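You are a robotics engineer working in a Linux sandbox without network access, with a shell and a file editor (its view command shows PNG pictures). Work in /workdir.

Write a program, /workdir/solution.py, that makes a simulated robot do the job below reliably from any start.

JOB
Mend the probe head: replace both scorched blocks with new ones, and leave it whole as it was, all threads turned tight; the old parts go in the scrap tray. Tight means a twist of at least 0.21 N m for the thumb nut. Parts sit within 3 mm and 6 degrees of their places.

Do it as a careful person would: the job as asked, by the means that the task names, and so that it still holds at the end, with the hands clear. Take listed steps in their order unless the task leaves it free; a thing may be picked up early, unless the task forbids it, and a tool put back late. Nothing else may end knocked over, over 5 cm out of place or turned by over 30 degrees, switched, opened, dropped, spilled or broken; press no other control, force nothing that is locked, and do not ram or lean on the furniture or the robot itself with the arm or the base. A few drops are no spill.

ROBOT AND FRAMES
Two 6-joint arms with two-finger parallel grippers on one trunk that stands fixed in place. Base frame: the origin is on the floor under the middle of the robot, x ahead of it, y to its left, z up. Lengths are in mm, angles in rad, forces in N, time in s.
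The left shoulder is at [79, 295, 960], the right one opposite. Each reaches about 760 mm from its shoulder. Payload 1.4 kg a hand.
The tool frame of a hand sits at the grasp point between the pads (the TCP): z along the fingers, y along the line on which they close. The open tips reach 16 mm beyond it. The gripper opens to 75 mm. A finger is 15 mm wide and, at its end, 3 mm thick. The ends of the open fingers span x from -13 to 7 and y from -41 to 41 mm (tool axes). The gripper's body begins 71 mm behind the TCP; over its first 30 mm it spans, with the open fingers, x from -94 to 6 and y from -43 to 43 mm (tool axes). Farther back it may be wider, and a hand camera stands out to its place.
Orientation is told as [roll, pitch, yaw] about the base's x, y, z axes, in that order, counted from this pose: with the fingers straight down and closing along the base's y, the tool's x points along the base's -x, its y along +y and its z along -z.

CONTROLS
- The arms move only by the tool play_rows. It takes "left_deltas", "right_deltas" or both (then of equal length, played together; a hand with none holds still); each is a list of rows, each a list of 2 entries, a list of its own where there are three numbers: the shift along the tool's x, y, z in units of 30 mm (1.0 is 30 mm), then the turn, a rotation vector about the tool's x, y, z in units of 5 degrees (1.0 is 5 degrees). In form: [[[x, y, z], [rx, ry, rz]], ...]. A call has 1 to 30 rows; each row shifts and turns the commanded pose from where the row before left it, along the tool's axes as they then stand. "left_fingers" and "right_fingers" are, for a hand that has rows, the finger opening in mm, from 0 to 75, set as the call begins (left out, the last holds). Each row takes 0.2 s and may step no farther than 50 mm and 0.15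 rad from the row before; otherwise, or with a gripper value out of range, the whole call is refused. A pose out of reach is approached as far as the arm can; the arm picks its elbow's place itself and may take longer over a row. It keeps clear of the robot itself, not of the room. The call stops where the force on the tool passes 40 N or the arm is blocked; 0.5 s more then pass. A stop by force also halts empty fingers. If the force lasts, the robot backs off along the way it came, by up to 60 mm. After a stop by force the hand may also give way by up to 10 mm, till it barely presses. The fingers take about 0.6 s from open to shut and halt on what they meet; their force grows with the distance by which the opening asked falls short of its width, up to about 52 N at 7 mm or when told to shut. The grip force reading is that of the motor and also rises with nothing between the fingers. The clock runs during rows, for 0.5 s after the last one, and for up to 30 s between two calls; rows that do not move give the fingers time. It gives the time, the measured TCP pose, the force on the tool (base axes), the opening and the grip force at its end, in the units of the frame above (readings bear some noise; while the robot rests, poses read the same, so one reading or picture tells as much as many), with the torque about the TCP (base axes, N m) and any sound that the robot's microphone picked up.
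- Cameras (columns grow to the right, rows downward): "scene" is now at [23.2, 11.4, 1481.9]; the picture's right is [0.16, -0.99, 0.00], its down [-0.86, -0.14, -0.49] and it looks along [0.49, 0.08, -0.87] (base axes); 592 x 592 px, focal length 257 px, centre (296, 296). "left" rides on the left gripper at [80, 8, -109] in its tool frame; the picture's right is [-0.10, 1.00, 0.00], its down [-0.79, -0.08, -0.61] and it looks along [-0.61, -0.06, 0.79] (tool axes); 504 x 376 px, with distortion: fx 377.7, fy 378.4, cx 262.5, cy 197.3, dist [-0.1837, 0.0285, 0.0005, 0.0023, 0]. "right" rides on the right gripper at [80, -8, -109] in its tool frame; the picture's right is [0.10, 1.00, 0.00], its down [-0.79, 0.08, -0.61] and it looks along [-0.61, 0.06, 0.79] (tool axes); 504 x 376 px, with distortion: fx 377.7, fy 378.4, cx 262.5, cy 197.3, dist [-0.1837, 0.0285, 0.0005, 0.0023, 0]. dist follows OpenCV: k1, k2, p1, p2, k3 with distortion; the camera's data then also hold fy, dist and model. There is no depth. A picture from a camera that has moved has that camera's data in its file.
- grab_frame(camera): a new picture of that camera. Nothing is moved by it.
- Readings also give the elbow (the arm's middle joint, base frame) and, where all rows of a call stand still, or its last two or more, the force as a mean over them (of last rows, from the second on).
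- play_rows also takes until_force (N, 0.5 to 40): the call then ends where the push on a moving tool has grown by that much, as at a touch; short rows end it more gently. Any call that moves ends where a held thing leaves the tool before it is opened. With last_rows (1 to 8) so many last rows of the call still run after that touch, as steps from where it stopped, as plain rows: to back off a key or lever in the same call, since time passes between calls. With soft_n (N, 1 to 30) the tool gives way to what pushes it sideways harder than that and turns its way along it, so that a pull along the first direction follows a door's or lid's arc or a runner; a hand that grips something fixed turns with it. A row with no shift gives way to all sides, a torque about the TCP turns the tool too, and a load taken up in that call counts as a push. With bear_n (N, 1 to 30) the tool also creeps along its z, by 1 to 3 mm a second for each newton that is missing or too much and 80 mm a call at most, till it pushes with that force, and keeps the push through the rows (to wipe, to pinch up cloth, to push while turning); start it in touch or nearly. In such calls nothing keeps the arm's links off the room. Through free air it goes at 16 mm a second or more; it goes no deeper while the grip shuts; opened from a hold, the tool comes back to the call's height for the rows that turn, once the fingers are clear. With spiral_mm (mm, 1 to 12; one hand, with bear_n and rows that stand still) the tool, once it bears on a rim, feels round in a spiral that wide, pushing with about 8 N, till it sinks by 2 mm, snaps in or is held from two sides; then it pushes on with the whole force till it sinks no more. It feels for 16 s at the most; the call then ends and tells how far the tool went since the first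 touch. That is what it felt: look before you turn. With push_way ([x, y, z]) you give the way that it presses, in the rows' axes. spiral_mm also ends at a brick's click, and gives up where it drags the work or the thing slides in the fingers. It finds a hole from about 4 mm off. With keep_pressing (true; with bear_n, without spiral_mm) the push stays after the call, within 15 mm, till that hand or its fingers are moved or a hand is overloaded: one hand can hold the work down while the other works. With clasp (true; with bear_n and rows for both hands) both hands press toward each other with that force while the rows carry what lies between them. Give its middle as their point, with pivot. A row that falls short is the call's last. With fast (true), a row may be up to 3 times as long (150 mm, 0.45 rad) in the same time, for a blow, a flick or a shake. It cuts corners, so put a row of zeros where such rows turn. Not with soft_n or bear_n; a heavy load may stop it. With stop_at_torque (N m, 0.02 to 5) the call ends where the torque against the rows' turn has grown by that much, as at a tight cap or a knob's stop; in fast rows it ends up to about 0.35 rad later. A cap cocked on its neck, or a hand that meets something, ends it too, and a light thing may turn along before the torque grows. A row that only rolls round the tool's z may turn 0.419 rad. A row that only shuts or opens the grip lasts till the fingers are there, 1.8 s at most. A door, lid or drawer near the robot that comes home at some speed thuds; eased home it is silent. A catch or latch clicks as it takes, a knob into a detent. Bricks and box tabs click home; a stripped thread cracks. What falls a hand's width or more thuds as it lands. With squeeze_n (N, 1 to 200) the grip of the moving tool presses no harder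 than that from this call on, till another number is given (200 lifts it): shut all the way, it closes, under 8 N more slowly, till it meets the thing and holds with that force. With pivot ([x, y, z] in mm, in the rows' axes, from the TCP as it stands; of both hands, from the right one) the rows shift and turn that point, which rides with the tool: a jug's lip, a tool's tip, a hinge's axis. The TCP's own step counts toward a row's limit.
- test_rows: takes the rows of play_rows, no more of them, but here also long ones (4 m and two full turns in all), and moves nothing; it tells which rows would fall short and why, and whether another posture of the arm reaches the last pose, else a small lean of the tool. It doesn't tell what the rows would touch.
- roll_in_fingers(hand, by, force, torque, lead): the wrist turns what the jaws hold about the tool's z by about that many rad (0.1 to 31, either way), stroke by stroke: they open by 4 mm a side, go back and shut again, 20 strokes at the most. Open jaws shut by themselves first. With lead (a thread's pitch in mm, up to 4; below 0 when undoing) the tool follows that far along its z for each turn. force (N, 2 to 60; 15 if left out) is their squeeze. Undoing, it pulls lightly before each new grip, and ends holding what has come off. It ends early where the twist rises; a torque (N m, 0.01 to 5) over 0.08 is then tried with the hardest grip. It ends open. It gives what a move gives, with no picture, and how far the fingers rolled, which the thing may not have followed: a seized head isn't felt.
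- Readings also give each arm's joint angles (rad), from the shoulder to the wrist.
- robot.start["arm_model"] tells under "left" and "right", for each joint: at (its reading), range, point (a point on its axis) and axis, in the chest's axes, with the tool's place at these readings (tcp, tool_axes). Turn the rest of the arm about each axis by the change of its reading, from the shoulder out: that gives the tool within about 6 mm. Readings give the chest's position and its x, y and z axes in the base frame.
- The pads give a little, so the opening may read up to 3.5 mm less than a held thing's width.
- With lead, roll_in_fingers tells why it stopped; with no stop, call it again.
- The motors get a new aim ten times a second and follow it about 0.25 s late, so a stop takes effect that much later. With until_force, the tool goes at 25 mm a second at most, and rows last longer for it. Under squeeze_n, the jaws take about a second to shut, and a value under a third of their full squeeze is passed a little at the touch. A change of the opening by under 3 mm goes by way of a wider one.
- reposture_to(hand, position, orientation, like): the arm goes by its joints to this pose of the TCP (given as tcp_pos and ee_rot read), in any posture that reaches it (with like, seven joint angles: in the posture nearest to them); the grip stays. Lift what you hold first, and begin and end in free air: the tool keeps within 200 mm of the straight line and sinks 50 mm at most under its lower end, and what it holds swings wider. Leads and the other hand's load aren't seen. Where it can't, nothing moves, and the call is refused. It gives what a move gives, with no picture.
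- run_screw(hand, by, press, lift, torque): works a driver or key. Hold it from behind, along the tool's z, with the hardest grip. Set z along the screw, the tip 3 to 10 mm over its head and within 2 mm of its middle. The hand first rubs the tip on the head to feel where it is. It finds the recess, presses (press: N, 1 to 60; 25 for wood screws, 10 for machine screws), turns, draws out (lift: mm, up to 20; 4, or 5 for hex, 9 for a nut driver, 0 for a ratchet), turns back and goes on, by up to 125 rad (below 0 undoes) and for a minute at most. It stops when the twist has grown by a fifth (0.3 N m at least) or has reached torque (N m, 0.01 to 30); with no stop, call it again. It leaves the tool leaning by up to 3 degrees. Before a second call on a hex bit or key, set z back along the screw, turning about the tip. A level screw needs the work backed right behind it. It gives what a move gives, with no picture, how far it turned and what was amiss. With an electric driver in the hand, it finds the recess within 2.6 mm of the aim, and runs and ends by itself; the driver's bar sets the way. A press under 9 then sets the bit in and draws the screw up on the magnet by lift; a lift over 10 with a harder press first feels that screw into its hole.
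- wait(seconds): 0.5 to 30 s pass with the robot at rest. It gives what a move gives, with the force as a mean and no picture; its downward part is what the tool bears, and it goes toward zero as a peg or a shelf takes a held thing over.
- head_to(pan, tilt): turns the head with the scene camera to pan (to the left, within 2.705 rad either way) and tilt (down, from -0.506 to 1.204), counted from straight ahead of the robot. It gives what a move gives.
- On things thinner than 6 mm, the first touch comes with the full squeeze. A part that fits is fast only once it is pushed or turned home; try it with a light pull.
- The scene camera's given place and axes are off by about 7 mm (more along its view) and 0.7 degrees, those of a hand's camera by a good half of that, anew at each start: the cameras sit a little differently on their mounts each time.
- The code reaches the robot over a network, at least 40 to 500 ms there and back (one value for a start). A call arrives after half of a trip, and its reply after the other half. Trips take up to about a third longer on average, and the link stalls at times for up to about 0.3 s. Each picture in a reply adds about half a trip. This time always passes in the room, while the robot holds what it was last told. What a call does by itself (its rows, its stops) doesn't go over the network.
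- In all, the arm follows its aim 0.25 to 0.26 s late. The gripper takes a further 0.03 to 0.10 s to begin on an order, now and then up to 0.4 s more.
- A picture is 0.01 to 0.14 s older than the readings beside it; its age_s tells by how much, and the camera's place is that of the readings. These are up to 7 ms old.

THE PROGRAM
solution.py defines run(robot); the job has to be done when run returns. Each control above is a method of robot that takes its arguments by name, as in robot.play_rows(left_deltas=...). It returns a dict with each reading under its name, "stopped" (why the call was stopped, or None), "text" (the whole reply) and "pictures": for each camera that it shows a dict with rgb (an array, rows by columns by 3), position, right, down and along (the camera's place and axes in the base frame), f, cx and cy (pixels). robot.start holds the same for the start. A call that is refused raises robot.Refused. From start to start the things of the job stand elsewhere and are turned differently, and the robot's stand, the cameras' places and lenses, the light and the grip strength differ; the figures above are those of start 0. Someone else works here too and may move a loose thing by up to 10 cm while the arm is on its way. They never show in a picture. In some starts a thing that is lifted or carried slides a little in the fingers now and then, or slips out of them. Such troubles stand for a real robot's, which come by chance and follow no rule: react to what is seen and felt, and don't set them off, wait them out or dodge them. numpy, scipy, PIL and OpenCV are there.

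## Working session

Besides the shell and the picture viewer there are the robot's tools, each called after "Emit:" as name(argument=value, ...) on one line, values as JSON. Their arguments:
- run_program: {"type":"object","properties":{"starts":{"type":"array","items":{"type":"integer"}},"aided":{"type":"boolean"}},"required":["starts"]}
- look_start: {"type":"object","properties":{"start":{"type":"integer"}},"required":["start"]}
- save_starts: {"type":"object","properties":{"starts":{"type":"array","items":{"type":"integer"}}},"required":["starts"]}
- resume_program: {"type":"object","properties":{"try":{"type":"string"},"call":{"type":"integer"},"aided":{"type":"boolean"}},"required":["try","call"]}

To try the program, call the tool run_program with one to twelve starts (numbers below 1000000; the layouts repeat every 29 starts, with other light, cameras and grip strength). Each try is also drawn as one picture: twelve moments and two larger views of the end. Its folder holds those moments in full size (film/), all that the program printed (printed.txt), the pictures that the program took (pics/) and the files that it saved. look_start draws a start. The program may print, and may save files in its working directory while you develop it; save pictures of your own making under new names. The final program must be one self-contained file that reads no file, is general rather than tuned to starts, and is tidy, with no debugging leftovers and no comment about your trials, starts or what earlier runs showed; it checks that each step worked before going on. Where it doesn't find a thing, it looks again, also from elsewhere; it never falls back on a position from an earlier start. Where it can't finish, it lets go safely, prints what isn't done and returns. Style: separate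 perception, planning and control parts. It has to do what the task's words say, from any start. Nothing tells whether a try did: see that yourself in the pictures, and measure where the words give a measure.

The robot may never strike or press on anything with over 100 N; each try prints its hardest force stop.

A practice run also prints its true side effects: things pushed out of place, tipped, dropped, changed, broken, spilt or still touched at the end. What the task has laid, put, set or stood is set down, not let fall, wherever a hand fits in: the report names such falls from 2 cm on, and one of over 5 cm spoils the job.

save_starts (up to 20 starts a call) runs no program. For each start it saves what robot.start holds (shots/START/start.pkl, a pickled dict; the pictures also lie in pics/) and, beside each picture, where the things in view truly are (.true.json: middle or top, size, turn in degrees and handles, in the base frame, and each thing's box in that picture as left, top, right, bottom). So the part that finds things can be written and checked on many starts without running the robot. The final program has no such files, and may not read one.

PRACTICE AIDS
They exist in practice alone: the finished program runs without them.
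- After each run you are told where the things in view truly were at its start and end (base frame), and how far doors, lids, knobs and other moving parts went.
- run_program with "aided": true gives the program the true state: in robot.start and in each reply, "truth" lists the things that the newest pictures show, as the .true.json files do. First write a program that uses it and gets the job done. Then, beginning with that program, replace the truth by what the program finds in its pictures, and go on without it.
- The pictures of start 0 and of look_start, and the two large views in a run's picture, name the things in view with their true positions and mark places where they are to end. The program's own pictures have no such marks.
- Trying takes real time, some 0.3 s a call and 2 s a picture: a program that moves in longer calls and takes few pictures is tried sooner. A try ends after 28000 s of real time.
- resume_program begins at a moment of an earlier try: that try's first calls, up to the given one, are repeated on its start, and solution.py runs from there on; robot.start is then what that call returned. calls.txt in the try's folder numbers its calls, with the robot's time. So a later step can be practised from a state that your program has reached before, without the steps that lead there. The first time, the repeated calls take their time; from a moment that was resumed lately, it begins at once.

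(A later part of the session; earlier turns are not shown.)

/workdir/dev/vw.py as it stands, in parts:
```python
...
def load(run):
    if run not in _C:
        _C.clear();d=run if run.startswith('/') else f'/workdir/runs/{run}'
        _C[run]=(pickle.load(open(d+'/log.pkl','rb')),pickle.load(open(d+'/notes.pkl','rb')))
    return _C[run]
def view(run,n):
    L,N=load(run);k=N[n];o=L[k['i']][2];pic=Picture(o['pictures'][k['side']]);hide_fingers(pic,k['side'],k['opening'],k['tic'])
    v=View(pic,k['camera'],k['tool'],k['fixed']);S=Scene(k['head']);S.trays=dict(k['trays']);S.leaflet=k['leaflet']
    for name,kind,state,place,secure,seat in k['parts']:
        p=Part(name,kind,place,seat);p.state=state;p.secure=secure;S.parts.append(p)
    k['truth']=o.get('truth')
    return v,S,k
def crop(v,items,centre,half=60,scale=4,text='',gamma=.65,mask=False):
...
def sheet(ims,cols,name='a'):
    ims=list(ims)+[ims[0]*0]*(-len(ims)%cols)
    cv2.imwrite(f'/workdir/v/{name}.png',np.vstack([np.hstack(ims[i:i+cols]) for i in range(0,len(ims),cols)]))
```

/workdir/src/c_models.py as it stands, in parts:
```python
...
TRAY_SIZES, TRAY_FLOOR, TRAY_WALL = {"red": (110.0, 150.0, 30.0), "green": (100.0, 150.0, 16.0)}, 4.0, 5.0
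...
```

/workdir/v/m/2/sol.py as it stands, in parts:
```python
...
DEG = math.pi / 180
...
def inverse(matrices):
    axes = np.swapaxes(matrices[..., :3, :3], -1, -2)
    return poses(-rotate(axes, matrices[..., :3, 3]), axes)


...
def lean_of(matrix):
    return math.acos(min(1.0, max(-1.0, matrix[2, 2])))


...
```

View /workdir/runs/024_start161/film.png

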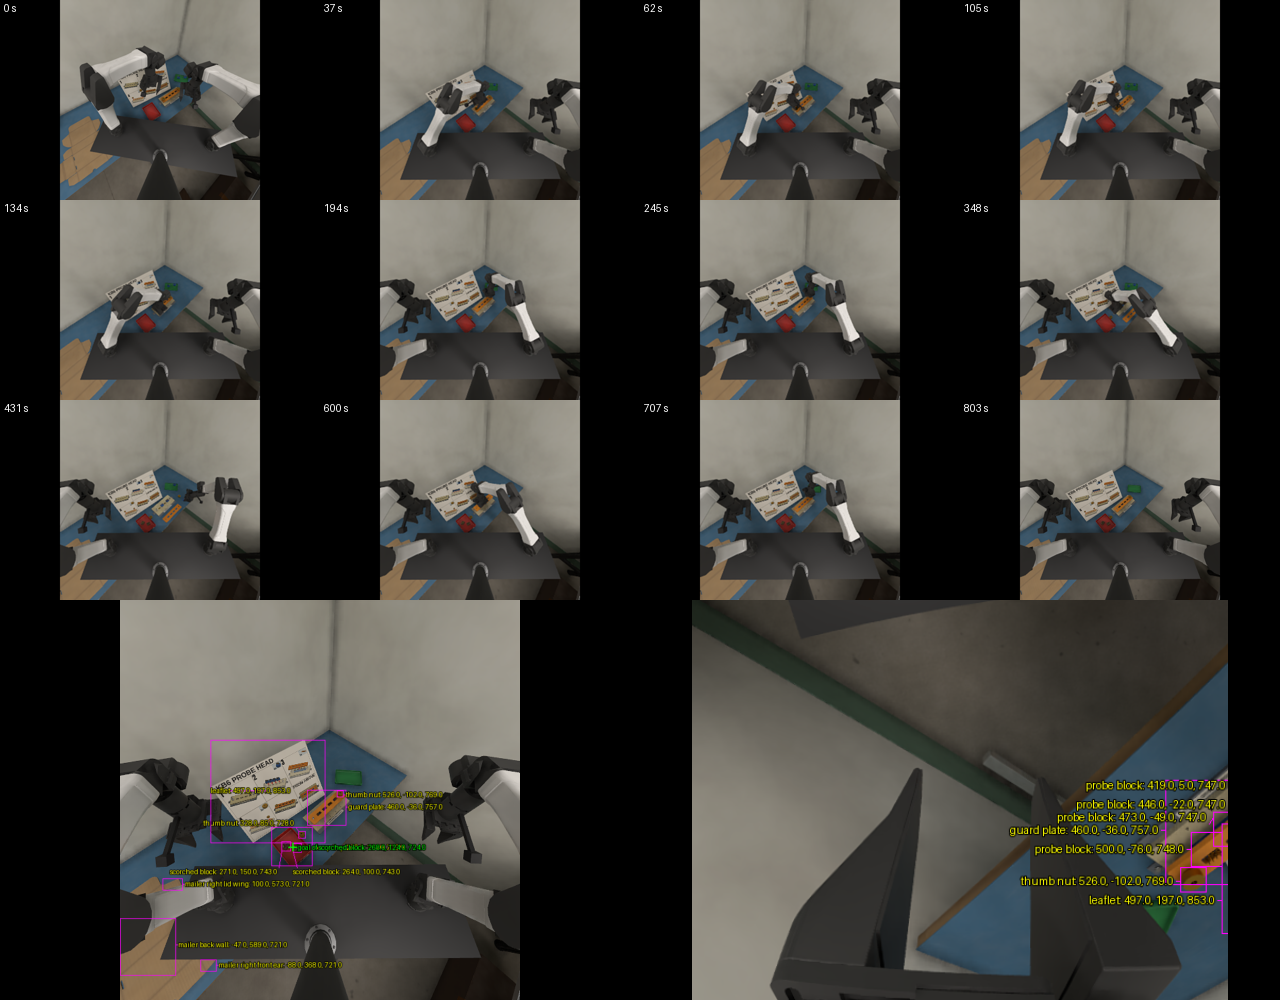

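```bash
cd /workdir && cat src/f_planning.py src/g_grasps.py
```

```text
# =============================================================================
# Planning, part 2: what stands where, and which poses and ways are free
# =============================================================================

# The robot's mount: what it hides from the cameras, and what the hands keep out of.
MOUNT_SCREEN = Shape().box(350, 870, 818, 870)
MOUNT, GUARDED_ZONE = Shape().box(300, 810, 850, 897, x=3), Shape().box(300, 810, 815, 897, x=3)
# Balls (x, y, z, radius) round the hand that the robot itself keeps out of that zone, going by the commanded pose.
GUARDED = np.array([[x, way * y, z, radius] for way in (-1, 1) for x, y, z, radius in (
    (-10, 30, -10, 28), (-10, 30, -45, 28), (-12, 42, -75, 26), (-80, 42, -75, 26), (80, 5, -128, 20),
    (-40, 0, -130, 46), (-40, 0, -200, 46))], float)
# Along a finger: the tool's z, how far back in x the finger spreads there, and how thick it is.
FINGER_LEVELS = ((17.5, -6, 3), (12, -11, 4), (5, -17, 5), (-2, -23, 6.3), (-10, -30, 7.6), (-28, -45, 15),
                 (-50, -60, 25))
PARK_RADIUS, PARK_HEIGHT, PARK_SWING = 150.0, 990.0, 14 * DEG
TILTS = np.array([0, 10, 20, 28, 35, 41, 46, 50, -12, -24, -34, -42]) * DEG
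LEAST_ROOM, LEAST_GAP, TRAVEL_GAP, SEAT_PLAY = 0.05, 0.7, 12.0, 2.0
# How far a way rises and how far it is drawn toward the shoulder, in the order of preference.
DETOURS = sorted(itertools.product((0, 15, 30, 50, 80, 120, 160, 200), (0, 60, 130, 220, 320)),
                 key=lambda detour: detour[0] + 0.3 * detour[1])


class Part:
    """A loose part. Its state: "fitted" in the head, "loose", "held", "lost" or "scrapped"."""

    def __init__(self, name, kind, place, seat=None):
        self.name, self.kind, self.place, self.seat = name, kind, place, seat
        self.state = "loose" if seat is None else "fitted"
        self.secure = seat is not None

    @property
    def form(self):
        return FORMS[self.kind]

    def is_round_from_above(self):
        return self.form.round and abs(self.place[2, 2]) > 0.9

    def stands_free(self):
        """Whether it stands upright on the bench or in a tray."""
        return lean_of(self.place) < 3 * DEG and self.place[2, 3] < BENCH_Z + TRAY_FLOOR + 1


class Scene:
    """Everything that is known about the bench."""

    def __init__(self, head):
        self.head, self.leaflet, self.trays, self.parts, self.bench = head, None, {}, [], BenchMap()
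        self.kept_free = Shape()

    def seat(self, x, height):
        return self.head @ pose([x, 0, height])

    def those(self, kind, *states):
        return [part for part in self.parts if part.kind == kind and (not states or part.state in states)]

    def tray_at(self, point):
        """The colour of the tray that a point lies in, or None."""
        return next((colour for colour, place in self.trays.items() if within(point, place, TRAY_SIZES[colour])), None)

    def floor_at(self, point):
        """How high above the bench a thing stands at this point."""
        for plate in self.those("plate", "fitted", "loose"):
            if within(point, plate.place, PLATE_SIZE):
                return plate.place[2, 3] + PLATE_SIZE[2] - BENCH_Z
        return BASE_TOP if within(point, self.head, BASE_SIZE) else TRAY_FLOOR if self.tray_at(point) else 0.0

    def standing(self, place):
        """The pose of a thing that stands upright at this place."""
        return upright([*place[:2, 3], BENCH_Z + self.floor_at(place[:3, 3])], yaw_of(place))

    def lay(self, part, place):
        """Notes where a loose part is. Of its two like poses, it is given the one nearer to its last."""
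        if lean_of(place) < TIPPED and place[:3, 0] @ part.place[:3, 0] < 0:
            place = place @ upright([0, 0, 0], math.pi)
        part.place = place
        part.state = "scrapped" if part.kind == "old" and self.tray_at(place[:3, 3]) == "red" else "loose"

    def found(self, part, place):
        """Notes where a lost part is. It counts as fitted if it is down in a seat, a nut anywhere on its thread."""
        self.lay(part, place)
        play = THREAD_TOP - NUT_SEAT + 1.8 if part.kind == "nut" else SEAT_PLAY
        for seat in self.open_seats(part):
            if np.linalg.norm(place[:3, 3] - seat[:3, 3]) < play:
                part.state, part.seat, part.secure = "fitted", seat, part.kind != "nut"
                part.place = seat if part.secure else part.place

    def open_seats(self, part):
        return self.empty_sockets() if part.kind in ("old", "new") else [part.seat]

    def move_tray(self, colour, place):
        """Gives a tray a new pose. What stands in it goes along."""
        old = self.trays.get(colour, place)
        place = upright([*place[:2, 3], BENCH_Z], yaw_of(old) + wrap(yaw_of(place) - yaw_of(old), math.pi))
        for part in self.parts:
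            if self.tray_at(part.place[:3, 3]) == colour:
                part.place = place @ inverse(old) @ part.place
        self.trays[colour] = place

    def obstacles(self, without=None):
        shape = Shape().add(BASE, self.head, only_hiding=True)
        for x in STUD_X:
            shape.add(STUD, self.seat(x, 0), only_hiding=True)
        for colour, place in self.trays.items():
            shape.add(TRAYS[colour], place, only_hiding=True)
        if self.leaflet is not None:
            shape.add(LEAFLET, self.leaflet, only_hiding=True)
        for part in self.parts:
            if part is not without and part.state not in ("held", "lost"):
                shape.add(part.form.shape, part.place, only_hiding=True)
        return shape

    def landmark(self, without=None):
        """The head with what is fitted to it, in its own frame."""
        shape, to_head = Shape().add(BASE), inverse(self.head)
        fitted = [part for part in self.parts if part.state == "fitted"]
        for part in fitted:
            shape.add(part.form.shape, to_head @ part.place, only_hiding=part is without or not part.secure)
        for x in STUD_X:
            shape.add(STUD, pose([x, 0, 0]))
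        for seat in self.empty_sockets():
            shape.add(SOCKET, to_head @ shifted(seat, -UP * BLOCK_SEAT))
        return shape

    def empty_sockets(self):
        taken = [part.place[:3, 3] for part in self.parts if part.state == "fitted"]
        seats = [self.seat(x, BLOCK_SEAT) for x in SOCKET_X]
        return [seat for seat in seats if all(np.linalg.norm(point - seat[:3, 3]) > 10 for point in taken)]

    def free_spots(self, length, width, yaws, near):
        """Poses on the bare bench for a thing of this size, the nearest and roomiest first."""
        u, v, yaw = (grid.ravel() for grid in np.meshgrid(np.arange(-300, 301, 15), np.arange(-240, 241, 12), yaws))
        places = self.head @ planar(np.column_stack([u, v, 0 * u]), yaw)
        spine = np.outer(np.linspace(-0.5, 0.5, 1 + round(length / width) * 2) * (length - width), [1, 0, 0])
        points = rotate(places[:, None, :3, :3], spine) + places[:, None, :3, 3]
        room = self.bench.room(points).min(axis=1) - width / 2
        places, points, room = places[room > 8], points[room > 8], room[room > 8]
        solids = self.obstacles().solids + self.kept_free.solids
        room = np.minimum(room, clearance(solids, points + UP * 2, width / 2))
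        costs = np.linalg.norm(places[:, :2, 3] - near[:2], axis=1) / 150 + np.maximum(36 - room, 0) / 10
        return ranked(places[room > 8], costs[room > 8])

    def bench_spots(self, part):
        """Upright poses on the bare bench for a part, near its seat or else near the head."""
        near = (self.head if part.seat is None else part.seat)[:3, 3]
        if part.kind == "plate":
            return self.free_spots(*PLATE_SIZE[:2], np.array([0, 15, -15, 35, -35, 60, -60, 90, -90]) * DEG, near)
        return self.free_spots(36, 36, np.arange(0, 360, 30) * DEG, near)

    def tray_spots(self, block):
        """Poses in the scrap tray for a block, standing or lying as it does now; the roomiest first."""
        x, y, yaw = (grid.ravel() for grid in np.meshgrid(np.arange(-32, 33, 8), np.arange(-50, 51, 10),
                                                          np.arange(0, 360, 30) * DEG))
        places = self.trays["red"] @ planar(np.column_stack([x, y, 0 * x + TRAY_FLOOR]), yaw)
        places = places @ block.form.resting(block.place[:3, :3])
        outlines = (rotate(places[:, None, :3, :3], block.form.corners) + places[:, None, :3, 3]) * [1, 1, 0]
        room = clearance(self.obstacles(block).solids, outlines + UP * (BENCH_Z + 20), 0)
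        return ranked(places[room > 6], np.maximum(15 - room[room > 6], 0) / 12)


def within(point, place, size):
    return bool((np.abs(apply(inverse(place), point)[:2]) < np.array(size[:2]) / 2).all())


def ranked(places, costs):
    order = np.argsort(costs)
    return places[order], costs[order]


def clearance(solids, points, radii):
    """For each row of balls, their least distance from the convex solids."""
    points = np.asarray(points, np.float32)
    least = np.full(points.shape[:-2], 60.0)
    if points.size:
        flat = points.reshape(-1, 3)
        middle, half = (flat.max(axis=0) + flat.min(axis=0)) / 2, np.ptp(flat, axis=0) / 2
        for normals, offsets in solids:
            if (normals @ middle - np.abs(normals) @ half - offsets).max() - np.max(radii) < 60:
                gaps = (normals.astype(np.float32) @ flat.T - offsets.astype(np.float32)[:, None]).max(axis=0)
                least = np.minimum(least, (gaps.reshape(points.shape[:-1]) - radii).min(axis=-1))
    return least


def placed(balls, tools):
    """The middles of a hand's balls at each of its poses, and their radii."""
    return balls[:, :3] @ np.swapaxes(tools[:, :3, :3], 1, 2) + tools[:, None, :3, 3], balls[:, 3]


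def hand_balls(opening, width=None):
    """Balls (x, y, z, radius) that fill out the hand, in the tool's frame. The large ones include a margin.

    With a width, the fingers' edges are also there as they stand when shut on that, lest they pinch a neighbour.
    """
    fingers = [[5.5 + share * (back - 5.5), way * (opening / 2 + out * thickness * (1 - 0.6 * share)), z, 0]
               for z, back, thickness in FINGER_LEVELS for share in (0, 0.5, 1) for out in (0, 1) for way in (-1, 1)]
    if width:
        edges = np.linspace(FINGER_LEVELS[1], FINGER_LEVELS[4], 7)
        fingers += [[x, way * (width / 2 - 2), z, 1.5] for z, back, _ in edges for x in (5.5, back) for way in (-1, 1)]
    body = [[x, y, -86, 21] for x in (-80, -45, -10) for y in (-30, 0, 30)]
    rest = [[86, 0, -116, 31], [40, 0, -125, 22], [-44, 0, -135, 45], [-44, 0, -185, 45], [-44, 0, -240, 58]]
    return np.array(fingers + body + rest, float)


def park_pose(model, swing=PARK_SWING):
    """High and near its own shoulder, swung outward a little."""
    yaw = math.copysign(1, model.linkage.shoulder[1]) * swing
    return hand_pose([*model.linkage.shoulder[:2] + PARK_RADIUS * np.array([math.cos(yaw), math.sin(yaw)]),
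                      PARK_HEIGHT], yaw)


def sweep(model, start, end):
    """The way by the joints, kept to an even slope."""
    ends = model.aim(np.array([start, end]))[1]
    shares = np.linspace(0, 1, 2 + int(np.abs(ends[1] - ends[0]) @ [40, 25, 25, 15, 15, 9]))[1:]
    tools = model.true_pose(ends[0] + np.outer(shares, ends[1] - ends[0]))
    level = tools.copy()
    level[:, 2, 3] = start[2, 3] + shares * (end[2, 3] - start[2, 3])
    return level if model.aim(level, 2)[2].min() > 0.02 else tools


class Space:
    """The room that one arm has, with the other one parked. The part is the one that it grips or is to grip."""

    def __init__(self, model, scene, opening, part=None, hold=None, width=None, leeway=False):
        self.model, self.balls, self.margin = model, hand_balls(opening, width), model.mount_margin - 4 * leeway
        parked = Shape().box(300, 190, PARK_HEIGHT - 25, 1400, 190, -1.12 * model.linkage.shoulder[1])
        self.solids = scene.obstacles(part).solids + MOUNT.solids + parked.solids + [(UP[None], np.array([BENCH_Z]))]
        self.load = None if part is None or hold is None else apply(hold, part.form.corners)

    def gaps(self, tools, loaded=False):
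        balls = self.balls
        if loaded and self.load is not None:
            balls = np.vstack([balls, np.column_stack([self.load, np.zeros(len(self.load))])])
        gaps, near = clearance(self.solids, *placed(balls, tools)), tools[:, 0, 3] < 380
        if near.any():
            guarded = clearance(GUARDED_ZONE.solids, *placed(GUARDED, self.model.aim(tools[near], 1)[0]))
            gaps[near] = np.minimum(gaps[near], guarded - self.margin)
        return gaps

    def costs(self, tools, rise=25.0, least_room=LEAST_ROOM):
        """How awkward each pose is; endless where the hand can't be there, or can't rise from there."""
        room = self.model.linkage.solve(tools)[1]
        near = np.flatnonzero(room > -0.6)
        costs = np.full(len(tools), np.inf)
        if len(near):
            room = np.minimum(*(self.model.aim(shifted(tools[near], UP * up), 2)[2] for up in (0, rise)))
            near, room = near[room > least_room], room[room > least_room]
            gaps = self.gaps(tools[near])
            gaps = np.minimum(gaps, self.gaps(shifted(tools[near], UP * 1.4 * rise)))
            tilt = np.arccos(np.clip(-tools[near, 2, 2], -1, 1))
            costs[near] = np.where(gaps > LEAST_GAP, 2 * tilt ** 2 + 6 * np.maximum(0.25 - room, 0)
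                                   + 0.15 * np.maximum(5 - gaps, 0), np.inf)
        return costs

    def headroom(self, tool):
        """How far the joints let the hand rise straight up from a pose."""
        room = self.model.aim(shifted(np.tile(tool, (40, 1, 1)), np.outer(np.arange(1, 41) * 5.0, UP)), 2)[2]
        return 5.0 * np.cumprod(room > 0.025).sum()

    def route(self, start, goal):
        """Poses on a free way: up, across and down, as low as it can be. None if there is none."""
        ends = np.array([start, goal])
        needs = np.minimum(self.gaps(ends, True), TRAVEL_GAP) - 1.5
        direct = straight(start, goal, 8)
        if near_each_other(start, goal, 45) and self.gaps(direct, True).min() > needs.min():
            return direct
        outward = (ends[:, :3, 3] - self.model.linkage.shoulder) * [1, 1, 0]
        best, best_spare, headroom = None, -6.0, [self.headroom(end) for end in ends]
        for rise, pull in DETOURS:
            raised = shifted(ends, np.clip(ends[:, 2, 3].min() + rise - ends[:, 2, 3], 0, headroom)[:, None] * UP)
            pulls = np.clip(np.linalg.norm(outward, axis=1) - 240, 0, pull)
            first, last = turning = shifted(raised, -unit(outward) * pulls[:, None])
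            if (pull and pulls.max() < 0.5 * pull) or self.model.aim(turning, 2)[2].min() < 0.02:
                continue
            out, back = polyline(start, raised[0], first), polyline(last, raised[1], goal)
            across = sweep(self.model, first, last)
            spare = min(self.gaps(across, True).min() - (TRAVEL_GAP - 1.5), self.gaps(out, True).min() - needs[0],
                        self.gaps(back, True).min() - needs[1])
            way = np.concatenate([out, across, back])
            if spare > best_spare and self.model.aim(way[3:], 2)[2].min() > 0:
                best, best_spare = way, spare
            if best_spare >= 0:
                break
        return best

    def route_by(self, start, middle, goal):
        legs = [self.route(start, middle), self.route(middle, goal)]
        return None if any(leg is None for leg in legs) else np.concatenate(legs)


def polyline(*corners):
    return np.concatenate([straight(start, end, 12) for start, end in zip(corners, corners[1:])])


def near_each_other(a, b, distance=25.0):
    change = difference(a, b)
    return np.linalg.norm(change[:3]) < distance and np.linalg.norm(change[3:]) < 10 * DEG


def squared(hold):
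    """A part's pose in the tool's frame once the closing fingers have turned its nearest face square to them."""
    axis = hold[:3, np.abs(hold[1, :3]).argmax()]
    spin = np.cross(axis * np.sign(axis[1]), [0, 1, 0])
    return pose(hold[:3, 3], turn(unit(spin) * math.asin(min(1.0, np.linalg.norm(spin)))) @ hold[:3, :3])
# =============================================================================
# Planning, part 3: grips, strokes and places to look from
# =============================================================================

TIP_CORNERS = np.array([[5.5, 0, 17.5], [-4, 0, 17.5], [-8.5, 0, 14.8]])
STROKE_OPENING = 41.0


def grip_pose(point, yaw, tilt):
    """The hand with its pads over a point, and the lowest corner of its tips as high as that point."""
    axes = hand_pose(np.zeros(3), yaw, tilt)[..., :3, :3]
    lowest = (axes[..., 2, :] @ TIP_CORNERS.T).min(axis=-1)
    return poses(point - rotate(axes, PAD) * [1, 1, 0] - lowest[..., None] * UP, axes)


def hold_in(tool, part):
    """A part's pose in the tool's frame. If it is round from above, its x is taken the way that the fingers lean."""
    place = part.place
    if part.is_round_from_above():
        ahead, top = np.cross(tool[:3, 1], UP), UP * np.sign(place[2, 2])
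        ahead *= -1 if ahead @ tool[:3, 2] < -1e-6 else 1
        place = pose(place[:3, 3], np.column_stack([ahead, np.cross(top, ahead), top]))
    return inverse(tool) @ place


class Grip:
    """A pose of one hand round a part: the width that it will hold, and how far it opens on the way there.

    A stretched grip is askew or short of the part's middle, and only good for bringing it nearer.
    """

    def __init__(self, side, tool, part, width, opening, cost, stretched):
        self.side, self.tool, self.hold = side, tool, hold_in(tool, part)
        self.width, self.opening, self.cost, self.stretched = width, opening, cost, stretched
        self.target = None


def grip_choices(part):
    """Each way to take hold of a part as it lies: the tips' points, the yaws, the width, the stretch and a cost."""
    form, place = part.form, part.place
    middle = apply(place, form.middle)
    underside = middle[2] - np.abs(place[2, :3]) @ form.size / 2
    if part.is_round_from_above():
        sides = [(np.arange(0, 360, 15) * DEG, form.size[0])]
    else:
        sides = [(math.atan2(place[1, axis], place[0, axis]) + np.array([-90, 90]) * DEG, form.size[axis])
                 for axis in form.grip_axes if abs(place[2, axis]) < 0.4]
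    loose_block = part.kind in ("old", "new") and part.state == "loose" and part.stands_free()
    stretches = list(itertools.product((0, 12, 24, 36, 45), (0, 6))) if loose_block else [(0, 0)]
    for (rank, lift), (yaws, width), (skew, short) in itertools.product(enumerate(form.tip_heights), sides, stretches):
        yaws = np.unique(np.add.outer(yaws, [-skew * DEG, skew * DEG]))
        points = np.r_[middle[:2], underside + lift] - short * spins(UP, yaws)[:, :, 0]
        yield points, yaws, width, (skew * DEG, short), 0.4 * rank + skew / 10 + short / 3


def grips(model, scene, part, tilts=TILTS):
    """The grips that one arm can take on a part, the best first."""
    found = []
    for points, yaws, width, (skew, short), extra in grip_choices(part):
        tools = grip_pose(points[:, None], yaws[:, None], np.array(tilts)).reshape(-1, 4, 4)
        for play, narrow in ((12.0, 0.0), (6.0, 0.7)):
            opening = width + play + 20 * math.sin(skew)
            costs = Space(model, scene, opening, part, width=width).costs(tools) + extra + narrow
            found += [Grip(model.side, tool, part, width, opening, cost, bool(skew or short))
                      for tool, cost in zip(tools[np.isfinite(costs)], costs[np.isfinite(costs)])]
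            tools = tools[~np.isfinite(costs)]
    return sorted(found, key=lambda grip: grip.cost)


def from_above(places, hold):
    """At which of the poses of a held part the hand would come from above."""
    return places[:, 2, :3] @ hold[2, :3] < -math.cos(TILTS.max() + 3 * DEG)


def best_target(model, scene, part, hold, width, targets, leeway=False):
    """The best of the targets (poses and their costs) for a held part, with its cost; None if none will do.

    A grip is planned without leeway, so that it still gets there with leeway if it turns out a little different.
    """
    places, costs = (values[from_above(targets[0], hold)] for values in targets)
    space = Space(model, scene, width + (5 if leeway else 8), part, width=width, leeway=leeway)
    for lift, first in itertools.product((2.5, 8.0) if leeway else (0.0,), range(0, len(places), 400)):
        batch = slice(first, first + 400)
        tools = shifted(places[batch] @ inverse(hold), UP * lift)
        totals = space.costs(tools, least_room=LEAST_ROOM / 2 if leeway else LEAST_ROOM) + costs[batch]
        if np.isfinite(totals).any():
            return places[batch][totals.argmin()], totals.min()
    return None, np.inf


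def best_hop(models, scene, part, targets, effort=None, straight_only=False, tilts=TILTS):
    """The best grip that takes a part to one of the targets, or None. Effort: a further cost for each grip."""
    choices = [(grip.cost + (effort(grip) if effort else 0), grip, model) for model in models
               for grip in grips(model, scene, part, tilts)
               if from_above(targets[0], grip.hold).any() and not (straight_only and grip.stretched)]
    best, best_cost = None, np.inf
    for cost, grip, model in sorted(choices, key=lambda choice: choice[0])[:60]:
        if cost + targets[1].min() > best_cost - 0.2:
            break
        grip.target, extra = best_target(model, scene, part, grip.hold, grip.width, targets)
        if cost + extra < best_cost:
            best, best_cost = grip, cost + extra
    return best


def aside_spots(models, scene, part):
    """Spots on the bench for a part. One that has tipped over is stood up, or else laid so that the next grip can."""
    places, costs = scene.bench_spots(part)
    if lean_of(part.place) < TIPPED:
        return places, costs
    rest = part.form.resting(spins([0, 1, 0], 90 * DEG) if part.place[2, 2] < -0.9 else part.place[:3, :3])
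    lying, tilt = places[:3000] @ rest, lean_of(rest) / 2
    tips, yaws = places[:3000, :3, 3] + UP * 3.5, np.arctan2(-lying[:, 1, 2], -lying[:, 0, 2])
    onward = np.min([Space(model, scene, 45, part).costs(tools) for model in models
                     for tools in (grip_pose(tips, yaws, tilt), grip_pose(tips, yaws + math.pi, -tilt))], axis=0)
    places, costs = np.concatenate([places, lying]), np.r_[costs, costs[:3000] + onward + 5]
    return ranked(places[np.isfinite(costs)], costs[np.isfinite(costs)])


def scrap_spots(models, scene, block):
    """Spots in the scrap tray. Those for the first block leave a handy one for the second."""
    places, costs = scene.tray_spots(block)
    if len(places) and not scene.those("old", "scrapped"):
        middles = (places @ pose(block.form.middle))[:, :3, 3]
        tips = middles * [1, 1, 0] + UP * (BENCH_Z + TRAY_FLOOR + BLOCK_FOOT[2])
        yaws = np.arctan2(places[:, 1, 0], places[:, 0, 0])
        onward = np.min([Space(model, scene, 36, block).costs(grip_pose(tips, yaws, tilt * DEG))
                         for model in models for tilt in (0, 20, -24)], axis=0)
        apart = np.linalg.norm(tips[:, None] - tips, axis=2) > 52
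        costs = costs + np.where(apart, np.minimum(onward + costs, 3), 3).min(axis=1)
    return ranked(places, costs)


def relay_spots(models, scene, part, targets, tilts):
    """Spots on the bench from which an arm can take a part on to one of the targets."""
    places, costs = (values[:3000] for values in scene.bench_spots(part))
    for target in targets[0][::max(1, len(targets[0]) // 100)]:
        arrived = Part(part.name, part.kind, target, target)
        choices = [(grip, model) for model in models for grip in grips(model, scene, arrived, tilts)]
        if choices and len(places):
            grip, model = min(choices, key=lambda choice: choice[0].cost)
            space, tool = Space(model, scene, grip.opening + 10, part), inverse(grip.hold)
            turns = (0,) if part.kind == "plate" else (0, math.pi)
            costs = costs + np.min([space.costs(places @ upright([0, 0, 0], yaw) @ tool) for yaw in turns], axis=0)
            return ranked(places[np.isfinite(costs)], costs[np.isfinite(costs)])
    return places[:0], costs[:0]


class Strokes:
    """How one arm turns a nut: with this tilt, between two yaws."""

    def __init__(self, side, tilt, low, high):
        self.side, self.tilt, self.low, self.high = side, tilt, low, high

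    def tool(self, nut_bottom, yaw):
        return grip_pose(nut_bottom + UP * NUT_HUB, yaw, self.tilt)

    def yaw(self, tool):
        middle = (self.low + self.high) / 2
        return middle + wrap(math.atan2(-tool[0, 1], tool[1, 1]) - middle)


def plan_strokes(models, scene, nut):
    """The arm and tilt that give the longest strokes on a nut's stud, or None."""
    best, best_score = None, -np.inf
    for model in models:
        space = Space(model, scene, STROKE_OPENING, nut)
        toward = nut.seat[:3, 3] - model.linkage.shoulder
        yaws = math.atan2(toward[1], toward[0]) + np.arange(-135, 136, 3) * DEG
        for tilt in np.arange(0, 41, 5) * DEG:
            costs = space.costs(Strokes(model.side, tilt, 0, 0).tool(nut.seat[:3, 3], yaws), 30)
            for steps in (60, 50, 40, 30, 20):
                worst = np.lib.stride_tricks.sliding_window_view(costs, steps + 1).max(axis=1)
                score = 2 * math.log(steps) - worst.min() - 0.6 * tilt
                if score > best_score:
                    first = worst.argmin()
                    best, best_score = Strokes(model.side, tilt, yaws[first], yaws[first + steps]), score
    return best


def viewpoints(model, scene, point, distance):
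    """Poses from which the hand's camera sees a point above the fingers, and their costs."""
    eye, sight = np.array([80.0, 0.0, -109.0]), unit(np.array([-0.45, 0.0, 0.89]))
    yaws, tilts = (grid.ravel() for grid in np.meshgrid(np.arange(0, 360, 15), [-25, -12, 0, 12, 24, 36]))
    axes = hand_pose(np.zeros(3), yaws * DEG, tilts * DEG)[:, :3, :3]
    tools = poses(point - axes @ (eye + sight * distance), axes)
    space = Space(model, scene, FULL_OPENING)
    costs = space.costs(tools, 0) + 4 * (1 + (axes @ sight)[:, 2]) + np.maximum(45 - space.gaps(tools), 0) / 15
    screen = Shape().add(MOUNT_SCREEN)
    if scene.leaflet is not None:
        screen.add(LEAFLET, scene.leaflet, only_hiding=True)
    hidden = [screen.hides(apply(tool, eye), point[None])[0] for tool in tools]
    return tools, np.where(hidden, np.inf, costs)


def standoff(tool, distance):
    """The pose from which the hand looks at what it is about to grip."""
    return shifted(tool, unit(UP - 0.6 * tool[:3, 2]) * distance)
```

```bash
cd /workdir && dev/tc 024_start161 50 72; cat > dev/a_tmp.py <<'E'
from vw import *
L,N=load('024_start161')
ims=[]
for n,k in enumerate(N):
    if 55<=k['i']<=68:
        v,S,k=view('024_start161',n)
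        nut=S.parts[0]
        print(n,k['i'],nut.state,np.round(nut.place[:3,3],1),round(lean_of(nut.place)/DEG,1))
        ims.append(crop(v,[],[328,85,728],half=100,scale=2,text=str(k['i'])))
v,S,k=view('024_start161',len(N)-1)
nut=S.parts[0];print(np.round(nut.place,2)); print('head frame',np.round(inverse(S.head)@nut.place,2));print('tray frame',np.round(inverse(S.trays['red'])@nut.place,2), TRAY_SIZES)
print(np.round(inverse(S.head)@S.leaflet,1))
sheet(ims,3)
E
cd dev && python a_tmp.py; cat ../src/c_models.py
```

```text
[53] l comes_up<unscrew tcp [-94.1 -0.6 72] lag [-0.2 -0.4 -0.5] F [1 -2 0] w 27.1 
[54] l swing<swing_back f=41 tcp [-95.2 1.2 71.7] lag [0.7 -0.9 -0.3] F [2 -2 -1] w 41.1 
[56] LOOK l see_nut<unscrew fixed=True [-0.2 -0.3 -0.1] [0.08 0.02 0.05] tilt 0
 rise 7.7 reckoned 7.5
[57] l swing<stroke f=20 tcp [-93.8 -0.7 74.4] lag [-0.4 -0.1 -2.3] F [1 1 2] w 27.1 
[58] l comes_up<unscrew tcp [-94.4 -0.5 78.1] lag [-0.2 -0.7 0.8] F [1 -1 -2] w 27.1 
[59] l comes_up<unscrew tcp [-94 0.4 84.3] lag [-1.2 -1.1 1.1] F [1 0 -2] w 27.1 
[60] l set_fingers<unscrew f=0 tcp [-93.9 0.4 84.4] lag [-1.2 -1 1] F [1 1 -2] w 27.1 load [-93.8 1 59.1] 
[61] l travel<put_down tcp [-175.2 -5.9 81.9] lag [0 0 0] F [1 0 0] w 0.0 load [-174.9 -5.2 56.6] stopped in row 9 (left hand): the held t
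TROUBLE the left thumb nut slipped out of the fingers
STEP find the left thumb nut from call 61 t 143.4
[62] l travel<views_of f=75 tcp [-177.9 -13.3 140.4] lag [-1.6 -1.8 2.8] F [1 0 -1] w 75.0 
[64] LOOK l views_of<views_round<search fixed=True [0.8 -0.5 0.3] [-0.49 -0.19 -0.24] tilt 12
 tray red [-0.1 0.8] 0.3
 rise None reckoned 8.3
 sighting left thumb nut ([-177.7, -7.6, 17], 180)
[65] l travel<views_of f=75 tcp [-175.2 -2.7 67.4] lag [0.8 1.7 -1.2] F [-2 0 1] w 75.0 
[67] LOOK l views_of<search fixed=True [-0.4 -1.3 -0.5] [0.32 -0.42 -0.01] tilt 12
 tray red [0 -0.5] 0.1
 rise None reckoned 8.3
 sighting left thumb nut ([-177.5, -7.9, 17], 180)
STEP stand the left thumb nut on the bench from call 67 t 150.9
TROUBLE no hand can take the left thumb nut
# =============================================================================
# Perception, part 2: the shapes of the parts and of the fingers
# The head's frame: x along the row of sockets, y away from its label, z up from the bench.
# Each loose part has its origin in the middle of its underside.
# =============================================================================

BENCH_Z = 720.0
BASE_SIZE, BASE_TOP = (236.0, 100.0), 15.0
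PLATE_SIZE, PLATE_SEAT = (224.0, 52.0, 8.0), 33.0
NUT_RADIUS, NUT_HUB, NUT_HEIGHT, NUT_SEAT = 14.66, 5.5, 17.0, 41.0
STUD_X, STUD_TOP = (-94.0, 94.0), 53.0
PITCH, THREAD_TOP = 1.25, 49.3
SOCKET_X = (-57.0, -19.0, 19.0, 57.0)
BLOCK_BODY, BLOCK_FOOT, BLOCK_PINS = (29.6, 23.6, 15.2), (22.0, 14.0, 7.0), (21.0, 9.0)
BLOCK_HEIGHT, BLOCK_SEAT = 38.0, 8.0
TRAY_SIZES, TRAY_FLOOR, TRAY_WALL = {"red": (110.0, 150.0, 30.0), "green": (100.0, 150.0, 16.0)}, 4.0, 5.0
LEAFLET_WIDTH, LEAFLET_FRONT, LEAFLET_TOP, LEAFLET_BACK = 420.0, (-96.0, 0.0), (38.0, 265.0), (96.0, 0.0)
FULL_OPENING = 75.0
PAD = np.array([-1.0, 0.0, 10.5])

# The outlines of the right hand's fingers as its camera sees them, when shut; the left hand is their mirror image.
FINGER_OUTLINES = (
    (-1, [[-43.6, -1.4, -26.0], [-8.8, 0.3, 14.2], [3.9, -0.1, 18.4], [5.6, -2.5, 17.7], [5.5, -7.6, -10.3],
          [5.5, -22.3, -45.8], [4.1, -24.4, -49.6], [3.5, -24.8, -63.8]],
     [[5.0, -26.0, -100.0], [5.0, 38.0, -100.0], [5.0, 38.0, -59.0], [5.0, -1.0, -59.0]]),
    (1, [[-49.5, 2.2, -32.4], [-7.1, -0.1, 15.2], [5.5, 0.3, 17.5], [4.9, 3.6, 17.8], [6.0, 7.4, -10.2],
         [6.2, 24.9, -52.5], [4.8, 26.3, -57.4]],
     [[-60.0, 27.0, -70.0], [-70.0, 1.0, -60.0]]),
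)


def base_shape():
    shape = Shape().prism(rectangle(*BASE_SIZE), 6, BASE_TOP, "beige", "top", corner=4)
    shape.prism(rectangle(236, 115, 0, -7.5), 0, 5.7, "grey", "top", corner=2, step=4)
    return shape.prism(rectangle(280, 24), 0, 3, "grey", "top", corner=1)


def plate_shape():
    shape = Shape().prism(rectangle(*PLATE_SIZE[:2]), 0, PLATE_SIZE[2], "orange", "top bottom", corner=4)
    for x in SOCKET_X:
        shape.prism(rectangle(25.6, 13.6, x), 0, PLATE_SIZE[2], "orange", "top", hole=True, corner=2)
    return shape


def stud_shape():
    shape = Shape().prism(circle(4.0, sides=8), PLATE_SEAT, STUD_TOP, None, "")
    return shape.prism(circle(9.5, sides=8), BASE_TOP, PLATE_SEAT, None, "")


def socket_shape():
    return Shape().prism(rectangle(22.8, 14.8), BLOCK_SEAT, BASE_TOP, "beige", "top", hole=True, alone=False, corner=1)


def nut_shape():
    shape = Shape().prism(circle(NUT_RADIUS, sides=24), NUT_HUB, NUT_HEIGHT, "brass", "top bottom", alone=False)
    shape.prism(circle(9.0, sides=16), 0, NUT_HUB, "brass", "bottom", alone=False)
    return shape.prism(circle(4.3, sides=12), 0, NUT_HEIGHT, "brass", "top bottom", hole=True, alone=False)


def block_shape(colour):
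    low, high = BLOCK_FOOT[2], BLOCK_FOOT[2] + BLOCK_BODY[2]
    shape = Shape().prism(rectangle(*BLOCK_BODY[:2]), low, high, colour, corner=1.5, step=2)
    return shape.box(*BLOCK_FOOT[:2], 0, low).box(*BLOCK_PINS, high, BLOCK_HEIGHT)


def tray_shape(colour):
    length, width, height = TRAY_SIZES[colour]
    shape = Shape().prism(rectangle(length, width), 0, height, colour, "top bottom", corner=8, step=5)
    shape.solids = []
    for way in (-1, 1):
        shape.box(length, TRAY_WALL, 0, height, y=way * (width - TRAY_WALL) / 2)
        shape.box(TRAY_WALL, width, 0, height, x=way * (length - TRAY_WALL) / 2)
    return shape.box(length, width, 0, TRAY_FLOOR)


def leaflet_shape():
    """The standing leaflet: the edges of its face, and a solid round the face and its prop."""
    low, high, back = (np.r_[0, corner] for corner in (LEAFLET_FRONT, LEAFLET_TOP, LEAFLET_BACK))
    half, rise = np.array([LEAFLET_WIDTH / 2, 0, 0]), unit(high - low)
    face, rear = np.cross([1, 0, 0], rise), np.cross([1, 0, 0], unit(back - high))
    shape = Shape()
    corners = [low - half, low + half, high + half, high - half]
    for start, end in zip(corners, corners[1:] + corners[:1]):
        shape.edge(start, end, [face, np.zeros(3)], [np.cross(face, unit(end - start)), UP], "grey", False, 12)
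    normals = np.array([face, rear, UP, [1, 0, 0], [-1, 0, 0], [0, -1, 0]])
    shape.solids = [(normals, np.array([face @ low + 0.2, rear @ back, high[2], half[0], half[0], -low[1]]))]
    return shape


class Form:
    """A kind of loose part: its shape and colour, and the box of its body by which it is gripped.

    Its ends are the rectangles (length, width, height) of what stands out below and above the body, and its falls
    the turns (degrees) after which it lies still too. Over its seat, it is clear of everything at the height hover,
    and begins to enter at the height rim.
    """

    def __init__(self, shape, colour, size, bottom, ends, falls, tip_heights, grip_axes, rim):
        self.shape, self.colour, self.size = shape, colour, np.array(size)
        self.middle, self.round, self.long = UP * (bottom + size[2] / 2), size[0] == size[1], size[0] > 2 * size[1]
        self.tip_heights, self.grip_axes, self.rim = tip_heights, grip_axes, rim
        self.corners = np.vstack([ring(*size[:2], bottom + up, 16) for up in (0, size[2])]
                                 + [ring(*end, 12) for end in ends])
        self.rests = [self.resting(turn(np.array(fall) * DEG)) for fall in ((0, 0, 0), *falls)]
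        self.hover = max(rim + 12, self.corners[:, 2].max() + 2)

    def resting(self, axes):
        """The pose with these axes that rests on the level z = 0, with the body's middle over the origin."""
        return pose(-(axes @ self.middle) * [1, 1, 0] - UP * (self.corners @ axes[2]).min(), axes)

    def alike(self, one, other):
        """Whether two poses have the body in about the same place, with its top the same way."""
        return (np.linalg.norm(apply(one, self.middle) - apply(other, self.middle)) < 7
                and one[:3, 2] @ other[:3, 2] > math.cos(20 * DEG))


BASE, STUD, SOCKET, LEAFLET = base_shape(), stud_shape(), socket_shape(), leaflet_shape()
TRAYS = {colour: tray_shape(colour) for colour in TRAY_SIZES}
FORMS = {
    "nut": Form(nut_shape(), "brass", (28.5, 28.5, NUT_HEIGHT - NUT_HUB), NUT_HUB, ends=[(18, 18, 0)],
                falls=[(0, 45, 0), (0, 90, 0), (0, 180, 0)], tip_heights=(0.0, 3.5, 8.0), grip_axes=(1,),
                rim=STUD_TOP - THREAD_TOP),
    "plate": Form(plate_shape(), "orange", PLATE_SIZE, 0, ends=[], falls=[], tip_heights=(1.3, 3.0), grip_axes=(1,),
                  rim=STUD_TOP - PLATE_SEAT),
    **{kind: Form(block_shape(colour), colour, BLOCK_BODY, BLOCK_FOOT[2],
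                  ends=[(*BLOCK_FOOT[:2], 0), (*BLOCK_PINS, BLOCK_HEIGHT)],
                  falls=[(55, 0, 0), (0, 61, 0), (90, 0, 0), (0, 90, 0)], tip_heights=(4.0, 7.0), grip_axes=(1, 0),
                  rim=BASE_TOP - BLOCK_SEAT) for kind, colour in (("old", "brown"), ("new", "blue"))},
}


def finger_polygons(side, opening):
    """For each finger, in the tool's frame: the corners of its clear outline and those of its root."""
    mirror = [1, 1 if side == "right" else -1, 1]
    return [[(np.array(corners) + [0, way * opening / 2, 0]) * mirror for corners in parts]
            for way, *parts in FINGER_OUTLINES]


def finger_shape(side, opening):
    shape = Shape()
    for corners, _ in finger_polygons(side, opening):
        middle = corners.mean(axis=0)
        for start, end in zip(corners, corners[1:]):
            shape.edge(start, end, [[0.6, 0, -0.8], [0, 0, 0]], [unit(middle - (start + end) / 2), UP], "dark", True,
                       2.5)
    return shape


def hide_fingers(picture, side, opening, tool_in_camera):
    mask = np.zeros((picture.height, picture.width), np.uint8)
    for corners, root in finger_polygons(side, opening):
        ring = np.vstack([corners, root, corners[:1]])
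        dense = np.concatenate([np.linspace(a, b, 6) for a, b in zip(ring, ring[1:])])
        cv2.fillPoly(mask, [np.rint(picture.project(apply(tool_in_camera, dense))).astype(np.int32)], 1)
    rail = picture.project(apply(tool_in_camera, [[0, 0, -70]]))[0, 1]
    mask[int(rail):] = 1
    picture.hidden = cv2.dilate(mask, np.ones((5, 5), np.uint8)) > 0


def find_tool(picture, side, opening, guess):
    """The tool's pose in the frame of its own camera, from the fingers' outlines."""
    shape = finger_shape(side, opening)
    twists = freedom(np.eye(4), (2.5, 2.5, 5), 0.3 * DEG)
    best = None
    for depth in (0, -8, 8, -15, 15):
        rough = search_shape(picture, shape, shifted(guess, UP * depth), twists)
        fit = fit_shape(picture, shape, guess, twists, rough)
        best = fit if best is None or fit.support > best.support else best
        if best.support > 0.72:
            break
    return bestTraceback (most recent call last):
  File "/workdir/dev/a_tmp.py", line 5, in <module>
    if 55<=k['i']<=68:
           ~^^^^^
TypeError: 'int' object is not subscriptable
```

View /workdir/v/a.png

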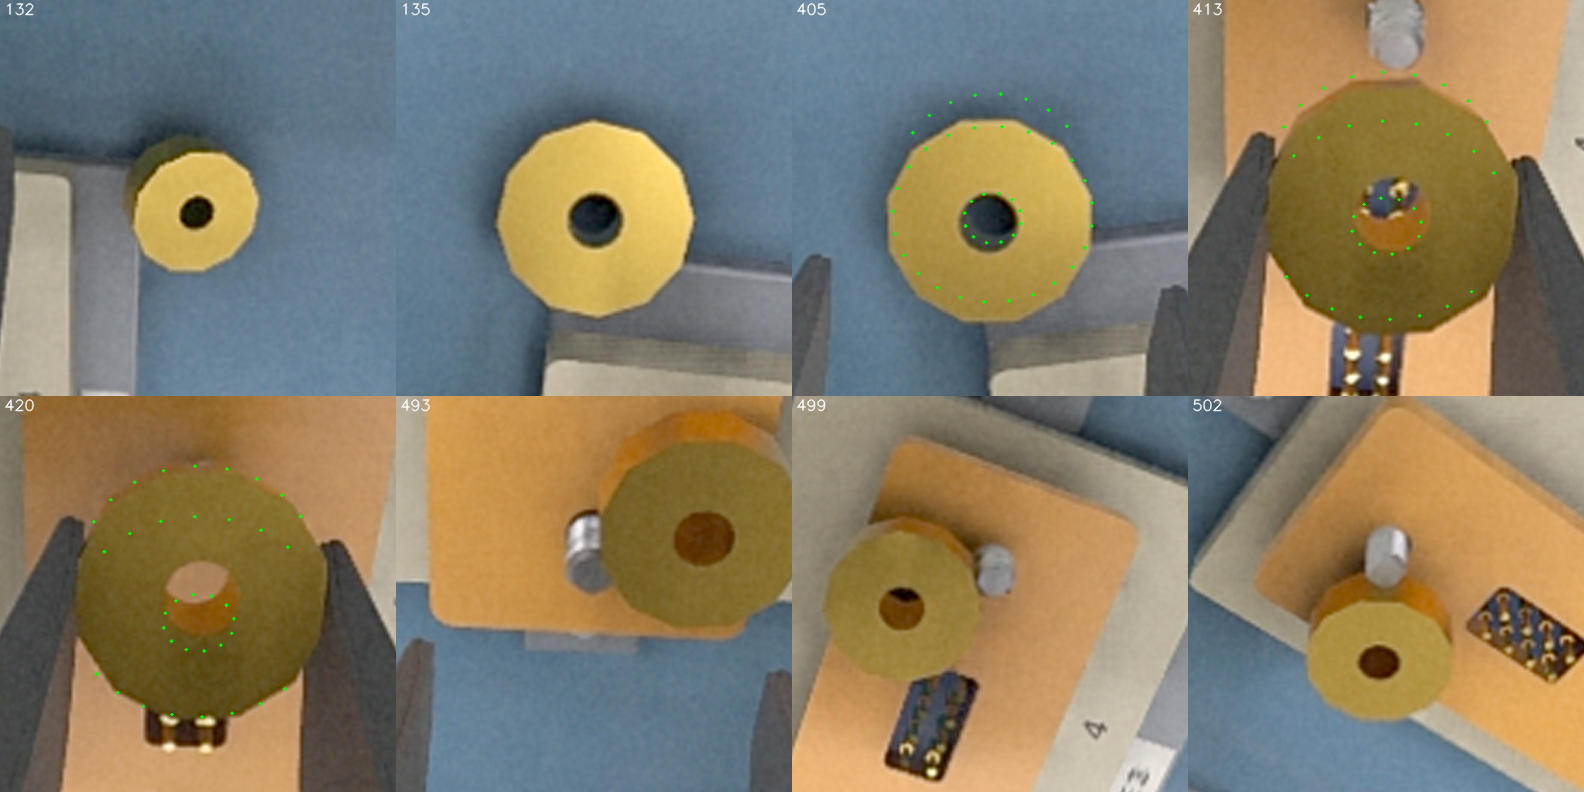

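```bash
cd /workdir && cat > dev/a_tmp.py <<'E'
from vw import *
L,N=load('024_start161')
ims=[]
for n,k in N.items():
    if 55<=n<=68:
        v,S,k=view('024_start161',n)
        nut=S.parts[0]
        print(n,k['i'],nut.state,np.round(nut.place[:3,3],1),round(lean_of(nut.place)/DEG,1))
        ims.append(crop(v,[],[328,85,728],half=120,scale=2,text=str(n)))
v,S,k=view('024_start161',max(N))
nut=S.parts[0];print(np.round(nut.place,2)); print('head frame',np.round(inverse(S.head)@nut.place,2));print('tray frame',np.round(inverse(S.trays['red'])@nut.place,2), TRAY_SIZES)
print(np.round(inverse(S.head)@S.leaflet,1))
sheet(ims,3)
E
cd dev && python a_tmp.py
```

```text
56 56 fitted [391.9  33.9 768.5] 0.0
64 64 lost [330.6  86.9 776.6] 0.0
67 67 lost [330.6  86.9 776.6] 0.0
[[ -0.97  -0.26   0.   326.84]
 [ -0.26   0.97   0.    86.83]
 [ -0.     0.    -1.   737.  ]
 [  0.     0.     0.     1.  ]]
head frame [[  -0.51   -0.86   -0.   -177.5 ]
 [  -0.86    0.51    0.     -7.89]
 [  -0.     -0.     -1.     17.  ]
 [   0.      0.      0.      1.  ]]
tray frame [[  0.47   0.88  -0.   -68.38]
 [  0.88  -0.47  -0.   -15.67]
 [ -0.     0.    -1.    17.  ]
 [  0.     0.     0.     1.  ]] {'red': (110.0, 150.0, 30.0), 'green': (100.0, 150.0, 16.0)}
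[[   1.     0.1    0.  -138.9]
 [  -0.1    1.     0.   188.3]
 [   0.     0.     1.    -0. ]
 [   0.     0.     0.     1. ]]
```

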